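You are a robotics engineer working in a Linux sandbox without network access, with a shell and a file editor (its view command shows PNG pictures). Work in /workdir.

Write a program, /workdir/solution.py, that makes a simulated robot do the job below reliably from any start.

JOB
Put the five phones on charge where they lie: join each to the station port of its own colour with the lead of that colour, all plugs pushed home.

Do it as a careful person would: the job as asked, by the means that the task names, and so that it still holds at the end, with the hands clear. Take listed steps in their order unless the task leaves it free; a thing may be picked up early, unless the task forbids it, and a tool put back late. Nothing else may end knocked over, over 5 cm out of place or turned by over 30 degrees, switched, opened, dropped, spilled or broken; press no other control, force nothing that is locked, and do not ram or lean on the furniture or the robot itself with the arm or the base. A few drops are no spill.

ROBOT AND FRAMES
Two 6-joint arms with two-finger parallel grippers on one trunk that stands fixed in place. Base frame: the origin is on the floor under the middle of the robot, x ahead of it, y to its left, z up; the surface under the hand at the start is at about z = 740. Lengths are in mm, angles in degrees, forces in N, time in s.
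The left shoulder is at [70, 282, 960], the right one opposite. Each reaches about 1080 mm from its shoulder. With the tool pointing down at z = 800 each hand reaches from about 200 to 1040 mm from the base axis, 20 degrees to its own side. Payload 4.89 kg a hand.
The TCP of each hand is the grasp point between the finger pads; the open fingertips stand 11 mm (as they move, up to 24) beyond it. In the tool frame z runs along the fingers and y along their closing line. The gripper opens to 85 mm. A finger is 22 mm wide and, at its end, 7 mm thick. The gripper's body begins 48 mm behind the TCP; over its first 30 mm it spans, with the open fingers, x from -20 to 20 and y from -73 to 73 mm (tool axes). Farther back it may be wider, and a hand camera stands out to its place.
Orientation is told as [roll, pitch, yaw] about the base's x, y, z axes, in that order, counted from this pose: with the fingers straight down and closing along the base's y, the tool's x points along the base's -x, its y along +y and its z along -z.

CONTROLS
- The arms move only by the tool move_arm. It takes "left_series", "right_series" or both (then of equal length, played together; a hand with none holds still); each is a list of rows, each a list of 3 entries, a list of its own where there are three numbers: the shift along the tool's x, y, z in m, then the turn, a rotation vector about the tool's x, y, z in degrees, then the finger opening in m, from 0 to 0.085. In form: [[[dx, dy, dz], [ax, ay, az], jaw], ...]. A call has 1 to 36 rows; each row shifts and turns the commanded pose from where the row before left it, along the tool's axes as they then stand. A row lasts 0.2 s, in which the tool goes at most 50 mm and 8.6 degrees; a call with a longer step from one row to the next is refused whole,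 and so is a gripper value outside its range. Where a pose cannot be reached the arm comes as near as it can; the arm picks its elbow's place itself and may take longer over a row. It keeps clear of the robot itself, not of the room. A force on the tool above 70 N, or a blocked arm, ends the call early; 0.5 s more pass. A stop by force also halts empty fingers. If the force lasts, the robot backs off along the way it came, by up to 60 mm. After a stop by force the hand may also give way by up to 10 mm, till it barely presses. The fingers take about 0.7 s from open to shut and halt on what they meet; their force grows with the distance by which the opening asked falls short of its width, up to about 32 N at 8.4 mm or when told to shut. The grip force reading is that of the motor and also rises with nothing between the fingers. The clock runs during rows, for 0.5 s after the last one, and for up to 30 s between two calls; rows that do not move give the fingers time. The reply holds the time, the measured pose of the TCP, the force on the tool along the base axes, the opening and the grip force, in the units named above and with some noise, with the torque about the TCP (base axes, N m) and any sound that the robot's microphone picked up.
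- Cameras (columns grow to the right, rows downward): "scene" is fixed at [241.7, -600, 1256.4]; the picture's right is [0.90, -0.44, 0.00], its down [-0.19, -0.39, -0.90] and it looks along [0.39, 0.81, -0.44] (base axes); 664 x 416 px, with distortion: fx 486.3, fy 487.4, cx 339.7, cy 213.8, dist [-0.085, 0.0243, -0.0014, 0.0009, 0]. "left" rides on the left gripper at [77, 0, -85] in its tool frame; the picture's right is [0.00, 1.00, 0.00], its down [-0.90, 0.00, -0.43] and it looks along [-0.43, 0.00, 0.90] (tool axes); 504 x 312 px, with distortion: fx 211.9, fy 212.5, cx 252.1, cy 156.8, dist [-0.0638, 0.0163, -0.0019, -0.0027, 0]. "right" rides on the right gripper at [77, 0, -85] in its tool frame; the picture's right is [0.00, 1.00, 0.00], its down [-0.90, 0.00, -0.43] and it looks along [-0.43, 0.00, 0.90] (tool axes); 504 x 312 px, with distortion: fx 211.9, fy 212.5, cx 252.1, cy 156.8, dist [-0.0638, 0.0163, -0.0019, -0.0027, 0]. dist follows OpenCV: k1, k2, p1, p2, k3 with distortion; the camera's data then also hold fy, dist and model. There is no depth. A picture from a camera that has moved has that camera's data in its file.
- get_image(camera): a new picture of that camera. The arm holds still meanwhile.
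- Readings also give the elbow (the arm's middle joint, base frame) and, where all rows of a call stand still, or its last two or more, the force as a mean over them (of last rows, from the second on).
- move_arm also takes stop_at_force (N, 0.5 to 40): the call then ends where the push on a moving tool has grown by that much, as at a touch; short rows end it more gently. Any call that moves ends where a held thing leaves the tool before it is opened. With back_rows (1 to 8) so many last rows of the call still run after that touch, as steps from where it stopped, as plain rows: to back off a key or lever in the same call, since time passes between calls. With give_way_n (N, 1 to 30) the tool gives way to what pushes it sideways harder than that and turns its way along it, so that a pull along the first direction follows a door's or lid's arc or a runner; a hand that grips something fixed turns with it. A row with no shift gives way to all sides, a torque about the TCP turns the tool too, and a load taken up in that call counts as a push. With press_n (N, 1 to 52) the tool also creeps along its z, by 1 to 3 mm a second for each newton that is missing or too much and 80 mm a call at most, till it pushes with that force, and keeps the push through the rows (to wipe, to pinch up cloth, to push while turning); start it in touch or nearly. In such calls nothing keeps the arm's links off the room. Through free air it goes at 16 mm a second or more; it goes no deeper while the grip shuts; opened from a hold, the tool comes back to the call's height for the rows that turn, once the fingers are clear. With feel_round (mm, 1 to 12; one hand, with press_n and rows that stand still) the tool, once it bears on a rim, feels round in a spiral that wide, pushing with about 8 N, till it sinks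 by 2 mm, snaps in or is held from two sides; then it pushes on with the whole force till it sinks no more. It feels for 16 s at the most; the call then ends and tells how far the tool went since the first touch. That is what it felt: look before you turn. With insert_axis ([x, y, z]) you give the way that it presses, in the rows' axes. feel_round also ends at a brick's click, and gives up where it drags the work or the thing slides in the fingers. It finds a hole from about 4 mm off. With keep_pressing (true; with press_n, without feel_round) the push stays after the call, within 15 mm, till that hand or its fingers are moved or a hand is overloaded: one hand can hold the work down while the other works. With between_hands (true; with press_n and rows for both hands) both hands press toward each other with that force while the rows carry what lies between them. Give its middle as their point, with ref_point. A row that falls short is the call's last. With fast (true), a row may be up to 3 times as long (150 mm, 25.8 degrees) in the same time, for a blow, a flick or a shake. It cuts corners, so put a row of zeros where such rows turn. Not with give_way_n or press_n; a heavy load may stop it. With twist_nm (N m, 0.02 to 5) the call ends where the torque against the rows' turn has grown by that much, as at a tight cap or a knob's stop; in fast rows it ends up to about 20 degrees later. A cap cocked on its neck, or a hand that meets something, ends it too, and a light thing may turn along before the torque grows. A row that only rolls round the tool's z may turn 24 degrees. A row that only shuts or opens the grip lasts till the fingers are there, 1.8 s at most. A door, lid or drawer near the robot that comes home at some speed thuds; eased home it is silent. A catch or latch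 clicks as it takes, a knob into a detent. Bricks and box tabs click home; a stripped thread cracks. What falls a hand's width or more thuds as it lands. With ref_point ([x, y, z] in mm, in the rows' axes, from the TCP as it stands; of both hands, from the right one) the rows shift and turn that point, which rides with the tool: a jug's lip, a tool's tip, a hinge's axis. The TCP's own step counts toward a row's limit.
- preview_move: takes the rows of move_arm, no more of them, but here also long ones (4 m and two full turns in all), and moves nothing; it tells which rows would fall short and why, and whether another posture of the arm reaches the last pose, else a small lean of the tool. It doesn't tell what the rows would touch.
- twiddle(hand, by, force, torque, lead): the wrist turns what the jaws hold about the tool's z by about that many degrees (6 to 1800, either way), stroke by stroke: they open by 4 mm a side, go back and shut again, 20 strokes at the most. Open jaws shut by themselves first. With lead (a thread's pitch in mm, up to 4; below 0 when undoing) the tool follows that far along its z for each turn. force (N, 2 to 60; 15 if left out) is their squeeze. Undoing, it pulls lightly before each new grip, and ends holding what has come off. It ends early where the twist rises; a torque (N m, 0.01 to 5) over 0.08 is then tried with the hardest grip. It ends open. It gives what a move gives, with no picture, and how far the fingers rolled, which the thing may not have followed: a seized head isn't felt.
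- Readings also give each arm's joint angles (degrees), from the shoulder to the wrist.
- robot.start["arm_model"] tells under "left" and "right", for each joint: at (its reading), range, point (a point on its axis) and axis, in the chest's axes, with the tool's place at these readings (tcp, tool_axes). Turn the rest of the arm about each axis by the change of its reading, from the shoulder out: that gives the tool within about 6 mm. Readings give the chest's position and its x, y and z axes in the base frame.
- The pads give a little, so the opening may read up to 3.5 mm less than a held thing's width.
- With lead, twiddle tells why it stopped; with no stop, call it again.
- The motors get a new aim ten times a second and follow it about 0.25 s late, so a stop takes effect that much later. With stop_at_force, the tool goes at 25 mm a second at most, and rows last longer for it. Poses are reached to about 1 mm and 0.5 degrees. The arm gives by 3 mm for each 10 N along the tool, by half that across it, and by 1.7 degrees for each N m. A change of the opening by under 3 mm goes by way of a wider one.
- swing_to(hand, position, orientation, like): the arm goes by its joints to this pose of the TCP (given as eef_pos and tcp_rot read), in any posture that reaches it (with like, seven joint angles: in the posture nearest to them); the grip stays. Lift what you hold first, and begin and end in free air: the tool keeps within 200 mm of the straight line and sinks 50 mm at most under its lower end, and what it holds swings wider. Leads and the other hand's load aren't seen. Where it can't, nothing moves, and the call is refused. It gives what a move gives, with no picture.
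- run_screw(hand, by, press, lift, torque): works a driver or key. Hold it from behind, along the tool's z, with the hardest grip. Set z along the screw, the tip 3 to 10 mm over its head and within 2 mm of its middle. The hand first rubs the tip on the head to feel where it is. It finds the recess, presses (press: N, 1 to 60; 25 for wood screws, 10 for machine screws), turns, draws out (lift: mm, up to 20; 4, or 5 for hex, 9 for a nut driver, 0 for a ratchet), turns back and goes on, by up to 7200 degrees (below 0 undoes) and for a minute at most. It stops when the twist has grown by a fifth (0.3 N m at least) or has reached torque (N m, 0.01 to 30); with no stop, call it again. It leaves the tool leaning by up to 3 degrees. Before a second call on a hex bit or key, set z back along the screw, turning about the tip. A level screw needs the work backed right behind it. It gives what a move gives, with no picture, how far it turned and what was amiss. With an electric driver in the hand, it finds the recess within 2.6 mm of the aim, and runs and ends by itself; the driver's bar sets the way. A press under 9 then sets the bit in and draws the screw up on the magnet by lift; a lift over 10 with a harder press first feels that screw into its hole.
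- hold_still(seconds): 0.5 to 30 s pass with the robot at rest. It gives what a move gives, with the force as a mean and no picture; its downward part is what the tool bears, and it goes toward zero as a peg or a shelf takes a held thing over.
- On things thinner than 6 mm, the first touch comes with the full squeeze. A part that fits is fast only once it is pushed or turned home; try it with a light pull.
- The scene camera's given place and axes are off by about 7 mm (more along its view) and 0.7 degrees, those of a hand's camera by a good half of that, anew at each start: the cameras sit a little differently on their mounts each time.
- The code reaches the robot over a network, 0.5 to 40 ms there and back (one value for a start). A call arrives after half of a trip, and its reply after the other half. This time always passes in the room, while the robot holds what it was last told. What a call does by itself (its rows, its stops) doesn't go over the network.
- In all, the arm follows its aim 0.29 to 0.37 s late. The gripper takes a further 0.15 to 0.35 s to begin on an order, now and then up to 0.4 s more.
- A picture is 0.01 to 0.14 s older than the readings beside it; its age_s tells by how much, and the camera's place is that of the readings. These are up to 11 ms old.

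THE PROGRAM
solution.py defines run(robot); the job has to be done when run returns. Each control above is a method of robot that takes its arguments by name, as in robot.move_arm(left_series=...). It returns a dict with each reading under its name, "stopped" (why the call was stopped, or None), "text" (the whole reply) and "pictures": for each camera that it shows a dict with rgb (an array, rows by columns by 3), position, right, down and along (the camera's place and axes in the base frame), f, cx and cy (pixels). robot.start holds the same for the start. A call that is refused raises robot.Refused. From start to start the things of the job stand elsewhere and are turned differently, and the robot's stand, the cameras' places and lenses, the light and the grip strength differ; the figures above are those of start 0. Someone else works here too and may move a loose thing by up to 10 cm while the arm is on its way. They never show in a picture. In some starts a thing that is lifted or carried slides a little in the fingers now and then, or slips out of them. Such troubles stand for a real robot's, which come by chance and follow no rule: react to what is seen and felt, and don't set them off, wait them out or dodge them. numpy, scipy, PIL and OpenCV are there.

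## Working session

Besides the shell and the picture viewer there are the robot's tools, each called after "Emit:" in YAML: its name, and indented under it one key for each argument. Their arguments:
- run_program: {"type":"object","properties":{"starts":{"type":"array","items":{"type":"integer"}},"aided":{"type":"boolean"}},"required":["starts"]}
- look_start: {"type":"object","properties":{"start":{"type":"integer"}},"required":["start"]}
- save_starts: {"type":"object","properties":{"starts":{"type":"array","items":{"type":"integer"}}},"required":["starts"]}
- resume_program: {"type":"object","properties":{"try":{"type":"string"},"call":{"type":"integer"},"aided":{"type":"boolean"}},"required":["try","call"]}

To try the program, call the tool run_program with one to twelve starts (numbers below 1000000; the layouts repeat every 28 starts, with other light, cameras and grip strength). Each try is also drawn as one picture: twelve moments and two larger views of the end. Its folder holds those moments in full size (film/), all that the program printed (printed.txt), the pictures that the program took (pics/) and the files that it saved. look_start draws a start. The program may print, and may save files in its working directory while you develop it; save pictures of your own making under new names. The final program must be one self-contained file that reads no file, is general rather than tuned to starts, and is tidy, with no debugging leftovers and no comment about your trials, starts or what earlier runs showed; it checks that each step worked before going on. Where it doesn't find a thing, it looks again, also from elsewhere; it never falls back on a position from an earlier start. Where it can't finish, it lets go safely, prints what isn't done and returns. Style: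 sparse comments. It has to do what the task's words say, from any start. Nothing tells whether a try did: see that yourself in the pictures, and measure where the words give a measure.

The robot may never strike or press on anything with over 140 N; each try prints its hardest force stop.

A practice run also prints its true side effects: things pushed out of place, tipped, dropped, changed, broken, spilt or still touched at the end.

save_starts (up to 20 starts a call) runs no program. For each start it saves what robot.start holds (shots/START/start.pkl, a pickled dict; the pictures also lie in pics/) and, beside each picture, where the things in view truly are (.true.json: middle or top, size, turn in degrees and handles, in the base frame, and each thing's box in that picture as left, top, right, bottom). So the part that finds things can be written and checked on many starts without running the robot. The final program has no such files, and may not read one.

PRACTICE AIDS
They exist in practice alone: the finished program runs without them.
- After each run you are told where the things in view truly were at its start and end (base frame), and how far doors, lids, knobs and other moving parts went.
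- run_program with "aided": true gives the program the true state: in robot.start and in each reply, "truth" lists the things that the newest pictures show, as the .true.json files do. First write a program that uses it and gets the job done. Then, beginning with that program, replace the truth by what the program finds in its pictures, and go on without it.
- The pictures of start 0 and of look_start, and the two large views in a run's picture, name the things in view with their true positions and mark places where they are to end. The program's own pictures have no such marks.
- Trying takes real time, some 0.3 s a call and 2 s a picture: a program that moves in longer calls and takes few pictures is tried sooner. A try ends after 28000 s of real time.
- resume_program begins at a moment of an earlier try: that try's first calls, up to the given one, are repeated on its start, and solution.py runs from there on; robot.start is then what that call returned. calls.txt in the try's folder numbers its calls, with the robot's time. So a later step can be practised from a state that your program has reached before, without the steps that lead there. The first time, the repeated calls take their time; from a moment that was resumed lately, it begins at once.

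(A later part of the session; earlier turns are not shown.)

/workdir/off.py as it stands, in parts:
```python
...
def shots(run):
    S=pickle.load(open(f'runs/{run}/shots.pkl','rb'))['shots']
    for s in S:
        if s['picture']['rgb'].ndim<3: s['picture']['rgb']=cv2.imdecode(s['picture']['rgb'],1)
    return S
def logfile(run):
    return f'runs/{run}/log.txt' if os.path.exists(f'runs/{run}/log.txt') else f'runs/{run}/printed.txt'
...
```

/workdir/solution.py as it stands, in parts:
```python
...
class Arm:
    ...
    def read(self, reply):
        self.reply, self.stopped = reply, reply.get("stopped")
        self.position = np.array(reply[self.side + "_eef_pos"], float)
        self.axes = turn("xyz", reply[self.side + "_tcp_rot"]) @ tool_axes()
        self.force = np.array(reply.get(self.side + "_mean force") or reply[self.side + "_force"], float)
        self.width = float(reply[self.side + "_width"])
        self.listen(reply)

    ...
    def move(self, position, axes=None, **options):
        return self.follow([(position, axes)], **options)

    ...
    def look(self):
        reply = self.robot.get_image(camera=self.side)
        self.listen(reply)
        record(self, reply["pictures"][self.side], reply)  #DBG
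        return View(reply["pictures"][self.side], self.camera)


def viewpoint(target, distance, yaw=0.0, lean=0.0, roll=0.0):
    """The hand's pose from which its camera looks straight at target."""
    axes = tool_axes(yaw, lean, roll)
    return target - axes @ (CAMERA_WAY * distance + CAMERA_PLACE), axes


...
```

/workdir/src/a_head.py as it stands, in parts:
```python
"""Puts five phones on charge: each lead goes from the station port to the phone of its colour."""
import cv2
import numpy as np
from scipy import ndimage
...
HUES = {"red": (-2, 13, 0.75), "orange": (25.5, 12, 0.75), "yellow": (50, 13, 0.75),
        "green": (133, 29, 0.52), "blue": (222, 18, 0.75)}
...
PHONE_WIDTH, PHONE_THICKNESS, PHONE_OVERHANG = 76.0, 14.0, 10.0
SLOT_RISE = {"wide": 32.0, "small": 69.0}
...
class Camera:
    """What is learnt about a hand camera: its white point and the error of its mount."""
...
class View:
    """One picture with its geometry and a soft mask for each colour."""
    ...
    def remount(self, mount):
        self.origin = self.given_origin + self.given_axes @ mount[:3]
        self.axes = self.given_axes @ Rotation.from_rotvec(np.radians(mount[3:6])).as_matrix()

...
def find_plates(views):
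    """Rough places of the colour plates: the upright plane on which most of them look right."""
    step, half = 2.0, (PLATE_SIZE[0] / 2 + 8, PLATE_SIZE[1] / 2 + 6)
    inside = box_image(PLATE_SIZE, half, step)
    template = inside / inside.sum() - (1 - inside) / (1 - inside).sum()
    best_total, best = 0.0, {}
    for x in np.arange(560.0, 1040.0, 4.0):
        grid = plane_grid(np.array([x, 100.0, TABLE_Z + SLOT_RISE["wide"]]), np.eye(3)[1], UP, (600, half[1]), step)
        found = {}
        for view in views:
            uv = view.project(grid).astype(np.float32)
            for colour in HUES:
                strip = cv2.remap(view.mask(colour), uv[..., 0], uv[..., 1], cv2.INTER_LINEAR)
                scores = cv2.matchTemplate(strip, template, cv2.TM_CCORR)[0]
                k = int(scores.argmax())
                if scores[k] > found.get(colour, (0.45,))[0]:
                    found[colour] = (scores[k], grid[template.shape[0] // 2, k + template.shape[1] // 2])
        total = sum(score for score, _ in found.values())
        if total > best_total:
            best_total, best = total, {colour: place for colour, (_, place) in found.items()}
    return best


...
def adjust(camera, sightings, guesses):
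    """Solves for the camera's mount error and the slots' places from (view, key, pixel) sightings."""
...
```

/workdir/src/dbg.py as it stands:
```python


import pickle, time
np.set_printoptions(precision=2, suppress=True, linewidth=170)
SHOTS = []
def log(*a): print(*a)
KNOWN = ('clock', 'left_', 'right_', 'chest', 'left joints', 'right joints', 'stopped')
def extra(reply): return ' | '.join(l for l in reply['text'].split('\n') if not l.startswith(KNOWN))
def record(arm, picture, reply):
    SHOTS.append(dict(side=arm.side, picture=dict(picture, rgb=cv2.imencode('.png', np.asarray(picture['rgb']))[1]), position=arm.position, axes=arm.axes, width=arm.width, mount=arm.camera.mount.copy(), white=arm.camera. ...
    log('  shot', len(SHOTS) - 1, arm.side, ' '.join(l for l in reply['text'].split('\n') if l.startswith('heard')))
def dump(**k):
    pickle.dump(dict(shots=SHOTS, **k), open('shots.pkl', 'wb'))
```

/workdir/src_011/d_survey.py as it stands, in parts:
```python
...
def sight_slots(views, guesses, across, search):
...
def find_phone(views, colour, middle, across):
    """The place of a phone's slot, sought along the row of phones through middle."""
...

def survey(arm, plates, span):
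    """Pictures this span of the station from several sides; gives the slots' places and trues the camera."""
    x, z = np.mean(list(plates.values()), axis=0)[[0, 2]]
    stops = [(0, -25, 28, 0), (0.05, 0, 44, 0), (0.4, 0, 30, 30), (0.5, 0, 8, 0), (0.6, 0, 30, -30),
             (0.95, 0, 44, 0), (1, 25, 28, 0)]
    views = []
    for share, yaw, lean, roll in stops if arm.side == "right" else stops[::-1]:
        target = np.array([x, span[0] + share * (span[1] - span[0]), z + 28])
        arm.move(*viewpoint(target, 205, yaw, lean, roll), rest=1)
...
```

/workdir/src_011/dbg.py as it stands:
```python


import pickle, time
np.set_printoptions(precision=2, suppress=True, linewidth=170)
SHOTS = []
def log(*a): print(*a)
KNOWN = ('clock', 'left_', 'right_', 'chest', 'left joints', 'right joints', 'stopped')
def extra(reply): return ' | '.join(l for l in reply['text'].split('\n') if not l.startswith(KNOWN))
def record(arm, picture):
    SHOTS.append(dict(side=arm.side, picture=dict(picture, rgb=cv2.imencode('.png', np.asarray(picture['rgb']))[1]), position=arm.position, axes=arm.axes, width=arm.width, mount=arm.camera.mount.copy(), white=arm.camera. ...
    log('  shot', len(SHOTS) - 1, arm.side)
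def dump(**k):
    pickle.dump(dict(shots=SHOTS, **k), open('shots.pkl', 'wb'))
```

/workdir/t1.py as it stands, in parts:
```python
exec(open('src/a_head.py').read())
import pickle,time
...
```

View /workdir/v/a.png

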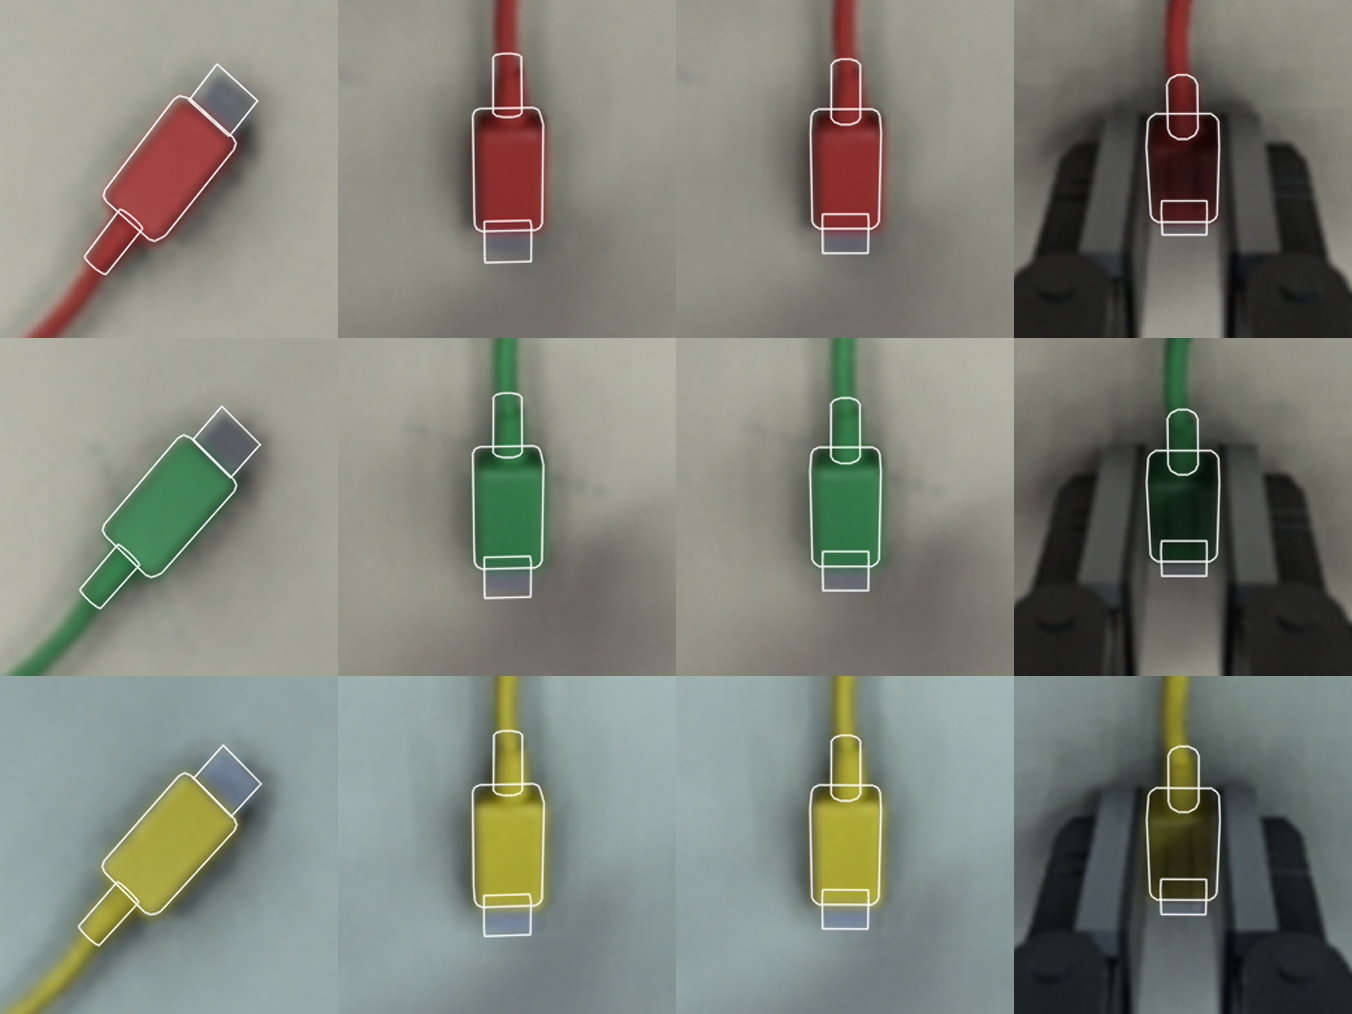

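```bash
cd /workdir; cat > ins.py <<'E'
import sys,re,glob,os,numpy as np
rows=[]
for d in sorted(glob.glob(f'runs/{sys.argv[1]}*')):
    f=d+'/log.txt' if os.path.exists(d+'/log.txt') else d+'/printed.txt'
    cur=None;key=None;last=''
    for l in open(f):
        m=re.match(r"grasp <(\w+) (\w+)",l)
        if m: key=m[1],m[2]
        if l.startswith('before insert'): cur=dict(run=d[5:],key=key,push=[],snap=False); rows.append(cur)
        if l.startswith('==='): cur=None
        if cur is not None and 'press_n' in l: last=l; cur['side']=l.strip()[0]; cur['snap']|='snap' in l
        m=re.match(r"\s+nose \[(.*)\]",l)
        if m and cur is not None:
            F=np.array(re.search(r"F\[(.*?)\]",last)[1].split(),float)
            cur['push'].append((re.search(r"'press_n': (\d+)",last)[1]+('f' if 'feel' in last.split('}')[0] else ''),np.array(m[1].split(),float),F))
np.set_printoptions(precision=2,suppress=True)
for kind in('wide','small'):
  for side in 'lr':
    R=[r for r in rows if r['key'][1]==kind and r.get('side')==side and r['snap']]
    if not R: continue
    N=np.array([r['push'][-1][1] for r in R]);F=np.array([r['push'][-1][2] for r in R]);N0=np.array([r['push'][0][1] for r in R])
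    print(kind,side,len(R),'first',N0.mean(0),N0.std(0),'last',N.mean(0),N.std(0),'F',F.mean(0),F.std(0))
for r in rows:
    if [p[0] for p in r['push']]!=['7','15'] or not r['snap']: print(r['run'],r['key'],r.get('side'),r['snap'],' '.join(f"{p[0]}{p[1].round(1)}" for p in r['push']))
print(len(rows))
E
python3 ins.py 012 | grep -v start2
```

```text
wide l 38 first [ 2.85 -0.01 -0.37] [1.17 0.34 0.34] last [ 9.18  0.03 -0.35] [1.02 0.32 0.51] F [-14.12   1.45   2.29] [0.54 0.84 0.89]
wide r 19 first [ 3.11  0.06 -0.2 ] [0.61 0.37 0.3 ] last [ 9.44  0.2  -0.33] [0.27 0.27 0.3 ] F [-14.23  -0.82   2.81] [0.42 0.78 0.76]
small l 36 first [ 2.57 -0.13 -0.43] [0.71 0.34 0.4 ] last [ 7.87 -0.24 -0.48] [0.75 0.28 0.32] F [-14.42   0.29   2.26] [0.34 1.07 1.28]
small r 19 first [ 3.53  0.06 -0.51] [1.03 0.25 0.28] last [ 8.9   0.08 -0.61] [1.01 0.48 0.28] F [-14.61  -1.43   2.16] [0.35 1.25 0.81]
012_start0 ('blue', 'wide') r True 7[ 3.8  0.3 -0.5] 15[ 9.5  0.3 -0.3] 15[ 9.6  0.3 -0.4]
012_start0 ('orange', 'wide') r True 7[ 3.2  0.5 -0. ] 15[ 9.2  0.4 -0.2] 15[ 9.3  0.4 -0.2]
012_start0 ('green', 'wide') l True 7[ 3.7  0.6 -0.4] 15[ 9.3  0.7 -0.5] 15[ 9.4  0.6 -0.6]
012_start0 ('red', 'wide') l True 7[ 2.4  0.1 -0.1] 15[ 8.6  0.4 -0.2] 15[ 8.9  0.3 -0.2]
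012_start0 ('yellow', 'wide') l True 7[ 3.2  0.4 -0.6] 15[ 9.6  0.7 -0.4] 15[ 9.9  0.7 -0.4]
012_start0 ('yellow', 'small') l True 7[ 2.9 -0.6 -0.5] 15[ 8.4 -0.1 -0.7] 15[ 8.4 -0.1 -0.7]
012_start0 ('red', 'small') l True 7[ 3.  -0.4 -0.4] 15[ 8.2  0.2 -0.3] 15[ 8.3  0.2 -0.3]
012_start0 ('green', 'small') l True 7[ 2.8 -0.7 -0.6] 15[ 8.2 -0.3 -0.5] 15[ 8.4 -0.3 -0.5]
012_start0 ('orange', 'small') r True 7[ 3.5  0.5 -0.6] 15[ 8.6  1.  -0.8] 15[ 8.8  1.  -0.8]
012_start0 ('blue', 'small') r True 7[ 4.9  0.3 -0.5] 15[10.4  0.8 -0.6] 15[10.4  0.8 -0.6]
012_start10 ('orange', 'wide') r True 7[ 3.2  0.2 -0.3] 15[ 9.2 -0.  -0.4] 15[ 9.2 -0.  -0.4]
012_start10 ('green', 'wide') l True 7[ 3.1 -0.3 -0.3] 15[ 9.1 -0.1 -0.3] 15[ 9.1 -0.1 -0.4]
012_start10 ('blue', 'wide') r True 7[ 3.6 -0.2 -0.3] 15[ 9.5  0.  -0.2] 15[ 9.7  0.  -0.2]
012_start10 ('red', 'wide') l True 7[ 3.7  0.1 -0.5] 15[ 9.5  0.2 -0.1] 15[ 9.6  0.2 -0.2]
012_start10 ('yellow', 'wide') l True 7[ 3.2 -0.2 -0.9] 15[ 7.3 -0.1 -0.9] 15[ 9.8  0.  -0.8]
012_start10 ('yellow', 'small') l True 7[ 2.5  0.1 -0.8] 15[ 7.9 -0.1 -0.6] 15[ 7.8 -0.1 -0.6]
012_start10 ('red', 'small') l True 7[ 3.4 -0.3 -0.2] 15[ 8.8 -0.6 -0.5] 15[ 9.  -0.5 -0.5]
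012_start10 ('green', 'small') l True 7[ 3.2  0.1 -0.2] 15[ 8.5 -0.6 -0.2] 15[ 8.5 -0.6 -0.2]
012_start10 ('orange', 'small') r True 7[ 4.5 -0.  -0.6] 15[ 9.7 -0.3 -0.7] 15[ 9.8 -0.2 -0.7]
012_start10 ('blue', 'small') r True 7[ 3.6  0.1 -0.7] 15[ 8.7 -0.6 -0.7] 15[ 8.9 -0.6 -0.6]
012_start11 ('blue', 'wide') r True 7[ 2.5  0.2 -0.3] 15[ 8.9  0.3 -0.3] 15[ 9.1  0.3 -0.3]
012_start11 ('green', 'wide') l True 7[ 2.7 -0.1 -0. ] 15[ 8.8  0.  -0.1] 15[ 9.1  0.  -0.1]
012_start11 ('red', 'wide') l True 7[ 2.9  0.4 -0.7] 15[ 8.7  0.3 -0.6] 15[ 9.   0.4 -0.6]
012_start11 ('orange', 'wide') r True 7[ 3.3  0.1 -0.7] 15[ 9.4  0.2 -0.6] 15[ 9.4  0.2 -0.7]
012_start11 ('red', 'small') l True 7[ 1.7  0.1 -0.4] 7[ 2.   0.2 -0.4] 15[ 7.   0.5 -0.6] 15[ 7.2  0.4 -0.6]
012_start11 ('green', 'small') l True 7[ 2.6  0.2 -0.3] 15[ 7.6  0.1 -0.4] 15[ 7.7  0.1 -0.4]
012_start11 ('orange', 'small') r True 7[ 3.1  0.1 -0.6] 15[ 8.4  0.4 -0.8] 15[ 8.5  0.5 -0.8]
012_start11 ('blue', 'small') r True 7[ 1.5 -0.2 -0.2] 7[ 2.7  0.  -0.4] 15[ 7.1  0.3 -0.3] 15[ 7.1  0.3 -0.3]
012_start12 ('blue', 'wide') r True 7[ 3.4  0.6 -0.1] 15[9.3 0.1 0. ] 15[9.4 0.1 0. ]
012_start12 ('orange', 'wide') l True 7[ 3.2 -0.6  0.1] 15[ 9.1 -0.6  0.1] 15[ 9.2 -0.6  0. ]
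012_start12 ('yellow', 'wide') l True 7[ 2.7  0.4 -0.6] 15[ 9.   0.3 -0.6] 15[ 9.   0.3 -0.6]
012_start12 ('green', 'wide') l True 7[ 3.   0.1 -0.1] 15[ 9.5 -0.4 -0.3] 15[ 9.6 -0.3 -0.4]
012_start12 ('red', 'wide') l True 7[ 3.   0.  -0.6] 15[ 9.5 -0.3 -0.5] 15[ 9.6 -0.3 -0.6]
012_start12 ('yellow', 'small') l True 7[ 2.4  0.1 -0.5] 15[ 7.4 -0.2 -0.2] 15[ 7.5 -0.2 -0.2]
012_start12 ('red', 'small') l True 7[ 2.7 -0.5 -1.2] 15[ 7.9 -0.6 -1. ] 15[ 8.  -0.6 -1.1]
012_start12 ('green', 'small') l True 7[ 2.4  0.2 -0.4] 15[ 7.6 -0.6 -0.6] 15[ 7.7 -0.5 -0.6]
012_start12 ('orange', 'small') r True 7[ 3.5  0.4 -0.4] 15[ 9.2 -0.  -0.6] 15[ 9.3 -0.  -0.6]
012_start12 ('blue', 'small') r True 7[ 3.9 -0.  -1.2] 15[ 9.1 -0.2 -1.2] 15[ 9.1 -0.2 -1.2]
012_start13 ('orange', 'wide') l True 7[ 2.3 -0.2 -0.3] 15[ 8.8 -0.6 -0.4] 15[ 8.9 -0.6 -0.4]
012_start13 ('blue', 'wide') r True 7[ 3.2 -0.9 -0.2] 15[ 9.3 -0.2 -0.4] 15[ 9.5 -0.2 -0.4]
012_start13 ('green', 'wide') l True 7[ 2.8 -0.4 -0.3] 15[ 8.7 -0.4 -0.2] 15[ 8.8 -0.4 -0.3]
012_start13 ('red', 'wide') l True 7[ 2.6 -0.3 -0.3] 15[ 8.4 -0.3 -0.4] 15[ 8.8 -0.1 -0.5]
012_start13 ('yellow', 'wide') l True 7[ 1.7 -0.2  0.2] 7[ 2.6 -0.2  0.1] 15[ 7.8 -0.2 -0. ] 15[ 7.9 -0.2  0. ]
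012_start13 ('yellow', 'small') l True 7[ 1.7 -0.6 -1.2] 7[ 2.7 -0.6 -1.4] 15[ 6.6 -0.5 -1.2] 15[ 6.8 -0.5 -1.1]
012_start13 ('red', 'small') l True 7[ 1.7  0.  -0.5] 7[ 2.3  0.  -0.4] 15[ 6.7 -0.2 -0.2] 15[ 6.8 -0.1 -0.2]
012_start13 ('green', 'small') l True 7[ 1.7 -0.1 -0.6] 7[ 2.5 -0.2 -0.4] 15[ 7.2 -0.2 -0.6] 15[ 7.2 -0.2 -0.7]
012_start13 ('orange', 'small') l True 7[ 1.5  0.2 -0.5] 7[ 2.   0.1 -0.6] 15[ 6.6 -0.2 -0.4] 15[ 6.7 -0.3 -0.4]
012_start13 ('blue', 'small') l True 7[ 2.5 -0.3 -0.5] 15[ 7.7 -0.3 -0.5] 15[ 7.9 -0.4 -0.5]
012_start4 ('orange', 'wide') l True 7[ 0.1 -0.3  0.1] 7[ 2.2 -0.3 -1.4] 15[ 7.9  0.2 -1.2] 15[ 8.3  0.1 -1.3]
012_start4 ('blue', 'wide') r True 7[ 3.   0.4 -0.2] 15[ 9.2  0.7 -0.2] 15[ 9.4  0.7 -0.2]
012_start4 ('green', 'wide') l True 7[ 2.7 -0.1 -0.4] 15[ 9.2  0.4 -0.4] 15[ 9.3  0.4 -0.5]
012_start4 ('red', 'wide') l True 7[ 3.2  0.3 -0.5] 15[ 9.3  0.3 -0.4] 15[ 9.4  0.3 -0.4]
012_start4 ('yellow', 'wide') l True 7[ 1.8 -0.3 -0.5] 7[ 2.4 -0.2 -0.4] 15[ 8.1  0.  -0.4] 15[ 8.3  0.1 -0.4]
012_start4 ('yellow', 'small') l True 7[ 1.5 -0.6 -0.3] 7[ 1.6 -0.6 -0.3] 15[ 6.6  0.1 -0.6] 15[ 6.7  0.1 -0.7]
012_start4 ('red', 'small') l True 7[ 1.8 -0.4 -1. ] 7[ 2.6 -0.6 -0.9] 15[ 7.4  0.  -0.9] 15[ 7.6  0.  -0.9]
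012_start4 ('green', 'small') l True 7[ 1.7 -0.1 -0.4] 7[ 2.5 -0.  -0.5] 15[ 6.8 -0.2 -0.5] 15[ 6.9 -0.2 -0.4]
012_start4 ('orange', 'small') l True 7[ 1.3 -0.2 -0.5] 7[ 2.  -0.2 -0.5] 15[ 6.3 -0.4 -0.4] 15[ 6.4 -0.4 -0.4]
012_start4 ('blue', 'small') l True 7[ 2.  -0.2 -0.3] 7[ 2.  -0.2 -0.3] 15[ 7.  -0.2 -0.4] 15[ 7.1 -0.1 -0.5]
012_start5 ('blue', 'wide') r True 7[ 2.8 -0.1 -0.2] 15[ 9.3 -0.  -0.4] 15[ 9.4 -0.1 -0.4]
012_start5 ('green', 'wide') l True 7[ 3.6 -0.4 -0.4] 15[ 9.2 -0.3 -0.3] 15[ 9.4 -0.3 -0.3]
012_start5 ('red', 'wide') l True 7[ 3.4 -0.4 -0.5] 15[ 9.5 -0.5 -0.5] 15[ 9.7 -0.5 -0.4]
012_start5 ('yellow', 'wide') l True 7[ 3.  -0.2 -0.2] 15[ 9.2 -0.4 -0.2] 15[ 9.3 -0.4 -0.3]
012_start5 ('orange', 'wide') r True 7[ 3.6 -0.2 -0. ] 15[ 9.5 -0.5 -0. ] 15[ 9.7 -0.4 -0. ]
012_start5 ('yellow', 'small') l True 7[ 2.3  0.5 -0.5] 15[ 7.5 -0.2 -0.5] 15[ 7.5 -0.1 -0.6]
012_start5 ('red', 'small') l True 7[ 2.1  0.3 -0.8] 15[ 7.1 -0.4 -0.5] 15[ 7.4 -0.4 -0.4]
012_start5 ('green', 'small') l True 7[ 2.8 -0.3 -0. ] 15[ 7.8 -0.2 -0.2] 15[ 7.9 -0.2 -0.4]
012_start5 ('orange', 'small') r True 7[ 3.7 -0.2 -1. ] 15[ 8.9 -0.6 -0.9] 15[ 9.  -0.6 -0.9]
012_start5 ('blue', 'small') r True 7[ 4.5 -0.2 -1. ] 15[ 9.5 -0.7 -1.1] 15[ 9.7 -0.6 -1.1]
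012_start6 ('orange', 'wide') l True 7[ 3.1  0.1 -0.1] 15[ 9.   0.2 -0.1] 15[ 9.1  0.2 -0.2]
012_start6 ('blue', 'wide') r True 7[2.8 0.3 0.1] 15[ 9.3  0.1 -0.2] 15[ 9.4  0.1 -0.2]
012_start6 ('green', 'wide') l True 7[ 2.9  0.1 -1. ] 15[ 9.   0.2 -0.7] 15[ 9.1  0.2 -0.8]
012_start6 ('red', 'wide') l True 7[ 2.9  0.3 -0.3] 15[ 8.8  0.1 -0.5] 15[ 9.1  0.1 -0.5]
012_start6 ('yellow', 'wide') l True 7[ 4.2  0.8 -1.4] 15[ 9.1  0.3 -1.2] 15[ 9.9  0.4 -1.1]
012_start6 ('yellow', 'small') l True 7[ 3.2 -0.2 -0.5] 15[ 8.4 -0.1 -0.4] 15[ 8.5 -0.1 -0.4]
012_start6 ('red', 'small') l True 7[ 3.5  0.  -0.2] 15[ 9.1 -0.4 -0.6] 15[ 9.1 -0.3 -0.6]
012_start6 ('green', 'small') l True 7[ 3.1 -0.6 -0.5] 15[ 8.5 -0.3 -0.4] 15[ 8.6 -0.4 -0.4]
012_start6 ('orange', 'small') r True 7[ 2.8  0.5 -0.4] 15[ 8.2  0.4 -0.3] 15[ 8.2  0.5 -0.4]
012_start6 ('blue', 'small') r True 7[ 4.4  0.4 -0.4] 15[ 9.5  0.2 -0.4] 15[ 9.7  0.3 -0.5]
012_start7 ('yellow', 'wide') l True 7[ 2.6 -0.4 -0.5] 15[ 8.7 -0.2 -0.4] 15[ 9.  -0.1 -0.4]
012_start7 ('red', 'wide') l True 7[ 3.3 -0.3 -0.6] 15[10.2 -0.3 -0.6] 15[10.4 -0.2 -0.6]
012_start7 ('blue', 'wide') r True 7[ 3.5 -0.5 -0.2] 15[ 9.6  0.2 -0.3] 15[ 9.9  0.2 -0.2]
012_start7 ('orange', 'wide') r True 7[ 2.6  0.1 -0.5] 15[ 9.2  0.3 -0.6] 15[ 9.2  0.3 -0.6]
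012_start7 ('green', 'wide') l True 7[ 4.3 -0.3 -0.4] 15[10.5 -0.  -0.2] 15[10.6  0.1 -0.2]
012_start7 ('yellow', 'small') l True 7[ 3.4  0.3 -0.9] 15[ 8.7  0.1 -0.7] 15[ 8.8  0.1 -0.7]
012_start7 ('red', 'small') l False 7[ 3.  -0.5 -0.8] 15[ 3.3 -0.4 -1.7] 19[ 8.5 -0.3 -2.1] 19[ 8.7 -0.3 -3.8] 7[ 3.   0.2 -0.2] 15[ 3.2  0.2 -0.4] 19[ 3.2  0.6 -0.9]
012_start7 ('red', 'small') l True 7[3.2 0.6 0.2] 15[ 8.1 -0.1 -0.3] 15[ 8.3 -0.1 -0.4]
012_start7 ('green', 'small') l False 7[ 2.8 -0.1 -0.6] 15[ 3.  -0.4 -1.5] 19[ 3.1 -0.6 -2. ] 7[ 2.6 -0.5 -0.8] 15[ 3.1 -0.7 -2. ] 19[ 3.2 -1.  -2.6]
012_start7 ('green', 'small') l True 7[ 3.1 -0.2 -0.2] 15[ 8.1 -0.4 -0.3] 15[ 8.2 -0.4 -0.2]
012_start7 ('orange', 'small') r True 7[ 3.  -0.2 -0.2] 15[ 8.5 -0.3 -0.1] 15[ 8.6 -0.2 -0.1]
012_start7 ('blue', 'small') r True 7[ 3.6 -0.1 -0.4] 15[ 8.9  0.1 -0.5] 15[ 9.   0.1 -0.4]
012_start8 ('green', 'wide') l True 7[ 3.4  0.3 -0.3] 15[ 9.2  0.2 -0.4] 15[ 9.2  0.2 -0.4]
012_start8 ('red', 'wide') l True 7[ 3.5 -0.1 -0.3] 15[ 9.8  0.  -0.5] 15[ 9.9  0.1 -0.5]
012_start8 ('orange', 'wide') l True 7[4.  0.  0.3] 15[ 9.8 -0.2 -0.2] 15[ 9.9 -0.2 -0.1]
012_start8 ('blue', 'wide') r True 7[ 3.   0.4 -0.2] 15[ 8.7  0.2 -0.5] 15[ 8.8  0.2 -0.5]
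012_start8 ('yellow', 'wide') l True 7[ 4.   0.4 -0.5] 15[10.   0.2 -0.5] 15[10.   0.2 -0.5]
012_start8 ('yellow', 'small') l True 7[ 4.2 -0.7  1.2] 15[ 8.8 -0.9  0.9] 15[ 9.1 -0.9  0.9]
012_start8 ('red', 'small') l True 7[ 3.1 -0.2 -0.4] 15[ 8.2 -0.4 -0.4] 15[ 8.2 -0.4 -0.4]
012_start8 ('green', 'small') l True 7[ 2.  -0.2 -0.3] 7[ 2.  -0.1 -0.3] 15[ 7.3 -0.9 -0.4] 15[ 7.4 -0.8 -0.4]
012_start8 ('orange', 'small') r True 7[ 2.5 -0.2 -0.3] 15[ 7.8 -0.5 -0.4] 15[ 7.8 -0.4 -0.4]
012_start8 ('blue', 'small') r True 7[ 5.2  0.  -0.4] 15[10.2 -0.5 -0.7] 15[10.3 -0.5 -0.6]
012_start9 ('blue', 'wide') r True 7[ 3.6  0.  -0.3] 15[ 9.5  0.2 -0.5] 15[ 9.6  0.3 -0.5]
012_start9 ('yellow', 'wide') l True 7[ 2.4 -0.5  0.3] 15[ 9.  -0.3  0.1] 15[ 9.2 -0.2 -0. ]
012_start9 ('green', 'wide') l True 7[ 3.   0.  -0.4] 15[ 9.4  0.3 -0.1] 15[ 9.5  0.3 -0.1]
012_start9 ('red', 'wide') l True 7[ 3.4  0.1 -0.5] 15[ 9.5  0.  -0.6] 15[ 9.7  0.  -0.7]
012_start9 ('orange', 'wide') r True 7[ 3.7 -0.  -0.7] 15[ 9.8  0.6 -0.5] 15[10.   0.5 -0.5]
012_start9 ('yellow', 'small') l True 7[ 2.8 -0.5 -0.4] 15[ 8.2 -0.5 -0.3] 15[ 8.3 -0.4 -0.3]
012_start9 ('red', 'small') l True 7[ 3.1  0.3 -0.4] 15[ 8.7  0.2 -0.7] 15[ 8.9  0.2 -0.6]
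012_start9 ('green', 'small') l True 7[ 3.6  0.1 -0.7] 15[ 8.6 -0.  -0.8] 15[ 8.6 -0.  -0.9]
012_start9 ('orange', 'small') r True 7[ 3.7  0.  -0.3] 15[ 9.1  0.4 -0.6] 15[ 9.2  0.5 -0.5]
012_start9 ('blue', 'small') r True 7[ 4.1 -0.3 -0.2] 15[ 9.3  0.4 -0.3] 15[ 9.4  0.4 -0.3]
115
```

```bash
cd /workdir; cp -r src src_012; sed -i "s/if \[p\[0\] for p in r\['push'\]\]!=\['7','15'\] or not r\['snap'\]:/if any(p[0] not in ('7','15') for p in r['push']) or not r['snap']:/" ins.py
python3 - <<'E'
import re
def sub(path, old, new, count=1):
    s=open(path).read()
    assert s.count(old)>=1, (path, old)
    open(path,'w').write(s.replace(old,new,count))

# dbg: log to file
sub('src/dbg.py',"def log(*a): print(*a)","LOG = []\ndef log(*a): LOG.append(' '.join(map(str, a)))")
sub('src/dbg.py',"def dump(**k):\n","def dump(**k):\n    open('log.txt', 'w').write('\\n'.join(LOG) + '\\n')\n")

# head
sub('src/a_head.py','import cv2\n','from functools import lru_cache\nfrom itertools import permutations\n\nimport cv2\n')

# survey
s=open('src/d_survey.py').read()
i=s.index('def survey(')
s=s[:i]+'''def tour(arm, plates, span):
    """Pictures of this span of the station from several sides."""
    x, z = np.mean(list(plates.values()), axis=0)[[0, 2]]
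    stops = [(0, -25, 28, 0), (0.05, 0, 44, 0), (0.4, 0, 30, 30), (0.5, 0, 8, 0), (0.6, 0, 30, -30),
             (0.95, 0, 44, 0), (1, 25, 28, 0)]
    views = []
    for share, yaw, lean, roll in stops if arm.side == "right" else stops[::-1]:
        target = np.array([x, span[0] + share * (span[1] - span[0]), z + 28])
        arm.move(*viewpoint(target, 205, yaw, lean, roll), rest=1)
        views.append(arm.look())
    return views


def survey(camera, views, plates):
    """Trues the camera on the slots in its views; gives each slot's place and how often it was seen."""
    across = np.eye(3)[1]
    guesses = {(colour, "wide"): place for colour, place in plates.items()}
    for search in ((30, 28), (6, 6)):
        sightings = sight_slots(views, guesses, across, search)
        if len(sightings) < 8:
            return {}
        found, _ = adjust(camera, sightings, guesses)
        guesses.update(found)
    ends = np.mean(list(found.values()), axis=0) + [-PHONE_OVERHANG, 0, SLOT_RISE["small"] - SLOT_RISE["wide"]]
    for colour in HUES:
        place = find_phone(views, colour, ends, across)
        if place is not None:
            guesses[colour, "small"] = place
    sightings = sight_slots(views, guesses, across, (4, 4))
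    found, error = adjust(camera, sightings, guesses)
    counts = {key: sum(k == key for _, k, _ in sightings) for key in found}
    log("mount", camera.mount, "rms %.3f" % error)  #DBG
    for key in found: log("    slot", key, found[key], counts[key])  #DBG
    return {key: (place, counts[key]) for key, place in found.items() if counts[key] >= 2 and error < 0.5}
'''
s=s.replace('''    for view in views:
        band =''','''    for view in views:
        view.remount(view.camera.mount)
        band =''')
open('src/d_survey.py','w').write(s)
E
python3 build.py e_grasp f_job
cat > t4.py <<'E'
from off import *
import solution,time
for run in sorted(os.listdir('runs')):
    if not run.startswith('012'): continue
    S=shots(run); txt=open(logfile(run)).read()
    plates=eval(re.search(r"plates (.*)",txt)[1].replace('array','np.array'))
    out=[]
    for a,b in((2,9),(9,16)):
        c=Camera(); c.white=S[a]['white']; V=[View(s['picture'],c) for s in S[a:b]]
        solution.LOG.clear(); t=time.time(); f=survey(c,V,plates)
        w=np.array([p for (_,k),(p,n) in f.items() if k=='wide'])
        out.append(f"{solution.LOG[0] if solution.LOG else None} n{len(f)} x{w[:,0].mean():.1f} {time.time()-t:.1f}s")
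    print(run[4:],*out)
E
python3 t4.py
```

```text
start0 mount [ 1.11  0.29  0.76 -0.21  0.12  0.58] rms 0.098 n9 x719.3 3.6s mount [-4.69  1.06 -2.76  0.68  0.08 -0.21] rms 0.150 n7 x718.8 3.6s
start10 mount [ 0.27  2.35  1.65 -0.09 -0.45  0.01] rms 0.147 n8 x769.8 3.7s mount [ 0.62  3.44 -6.87 -0.09 -0.02 -0.36] rms 0.120 n7 x769.4 3.3s
start11 mount [-1.99 -1.76 -5.31  0.16 -0.31  0.27] rms 0.104 n8 x870.0 3.2s mount [ 3.32 -0.04 -2.81  0.35  0.38 -0.33] rms 0.102 n8 x869.8 3.0s
start12 mount [-1.29  4.43  5.67 -0.28  0.28 -0.11] rms 0.137 n8 x819.9 3.2s mount [-0.33  2.03 -0.17  0.38 -0.11 -0.39] rms 0.120 n7 x819.5 3.5s
start13 mount [ 0.57 -1.29 -2.49  0.13 -0.07  0.41] rms 0.085 n9 x820.1 2.9s mount [ 0.1  -1.74  1.    0.04 -0.22 -0.15] rms 0.152 n6 x820.3 2.8s
start2 mount [ 0.22  4.65 -0.57 -0.46 -0.38  0.45] rms 0.144 n8 x820.5 3.2s mount [ 0.22 -5.72 -6.69 -0.02 -0.25  0.09] rms 0.176 n7 x820.1 3.5s
start4 mount [-1.26 -1.12  2.5   0.45  0.13  0.17] rms 0.132 n8 x869.9 4.0s mount [-1.45 -3.37 -7.65 -0.43 -0.06  0.64] rms 0.108 n6 x870.8 2.9s
start5 mount [-0.45  0.27 -1.02 -0.31  0.24  0.01] rms 0.123 n8 x770.0 3.2s mount [-0.84  0.23 -1.81 -0.03 -0.24 -0.16] rms 0.130 n7 x769.6 2.9s
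start6 mount [-4.33  3.39 -5.69  0.14 -0.35 -0.02] rms 0.092 n8 x769.9 3.6s mount [ 4.23 -1.3   0.26  0.34 -0.48  0.1 ] rms 0.121 n7 x769.0 3.3s
start7 mount [ 2.26  3.51  0.57  0.   -0.24 -0.01] rms 0.110 n8 x769.7 3.0s mount [ 3.57 -3.59  6.48 -0.11  0.15 -0.19] rms 0.160 n8 x769.3 2.9s
start8 mount [ 1.5   2.94  7.23  0.45  0.12 -0.28] rms 0.079 n8 x719.8 3.3s mount [ 3.04  4.96  2.37 -0.19  0.49 -0.79] rms 0.122 n7 x719.6 2.9s
start9 mount [ 3.77 -3.31 -2.2   0.07 -0.01 -0.44] rms 0.080 n9 x769.2 4.2s mount [ 4.5  -4.37  5.96 -0.11 -0.46 -0.12] rms 0.133 n8 x769.1 3.8s
```

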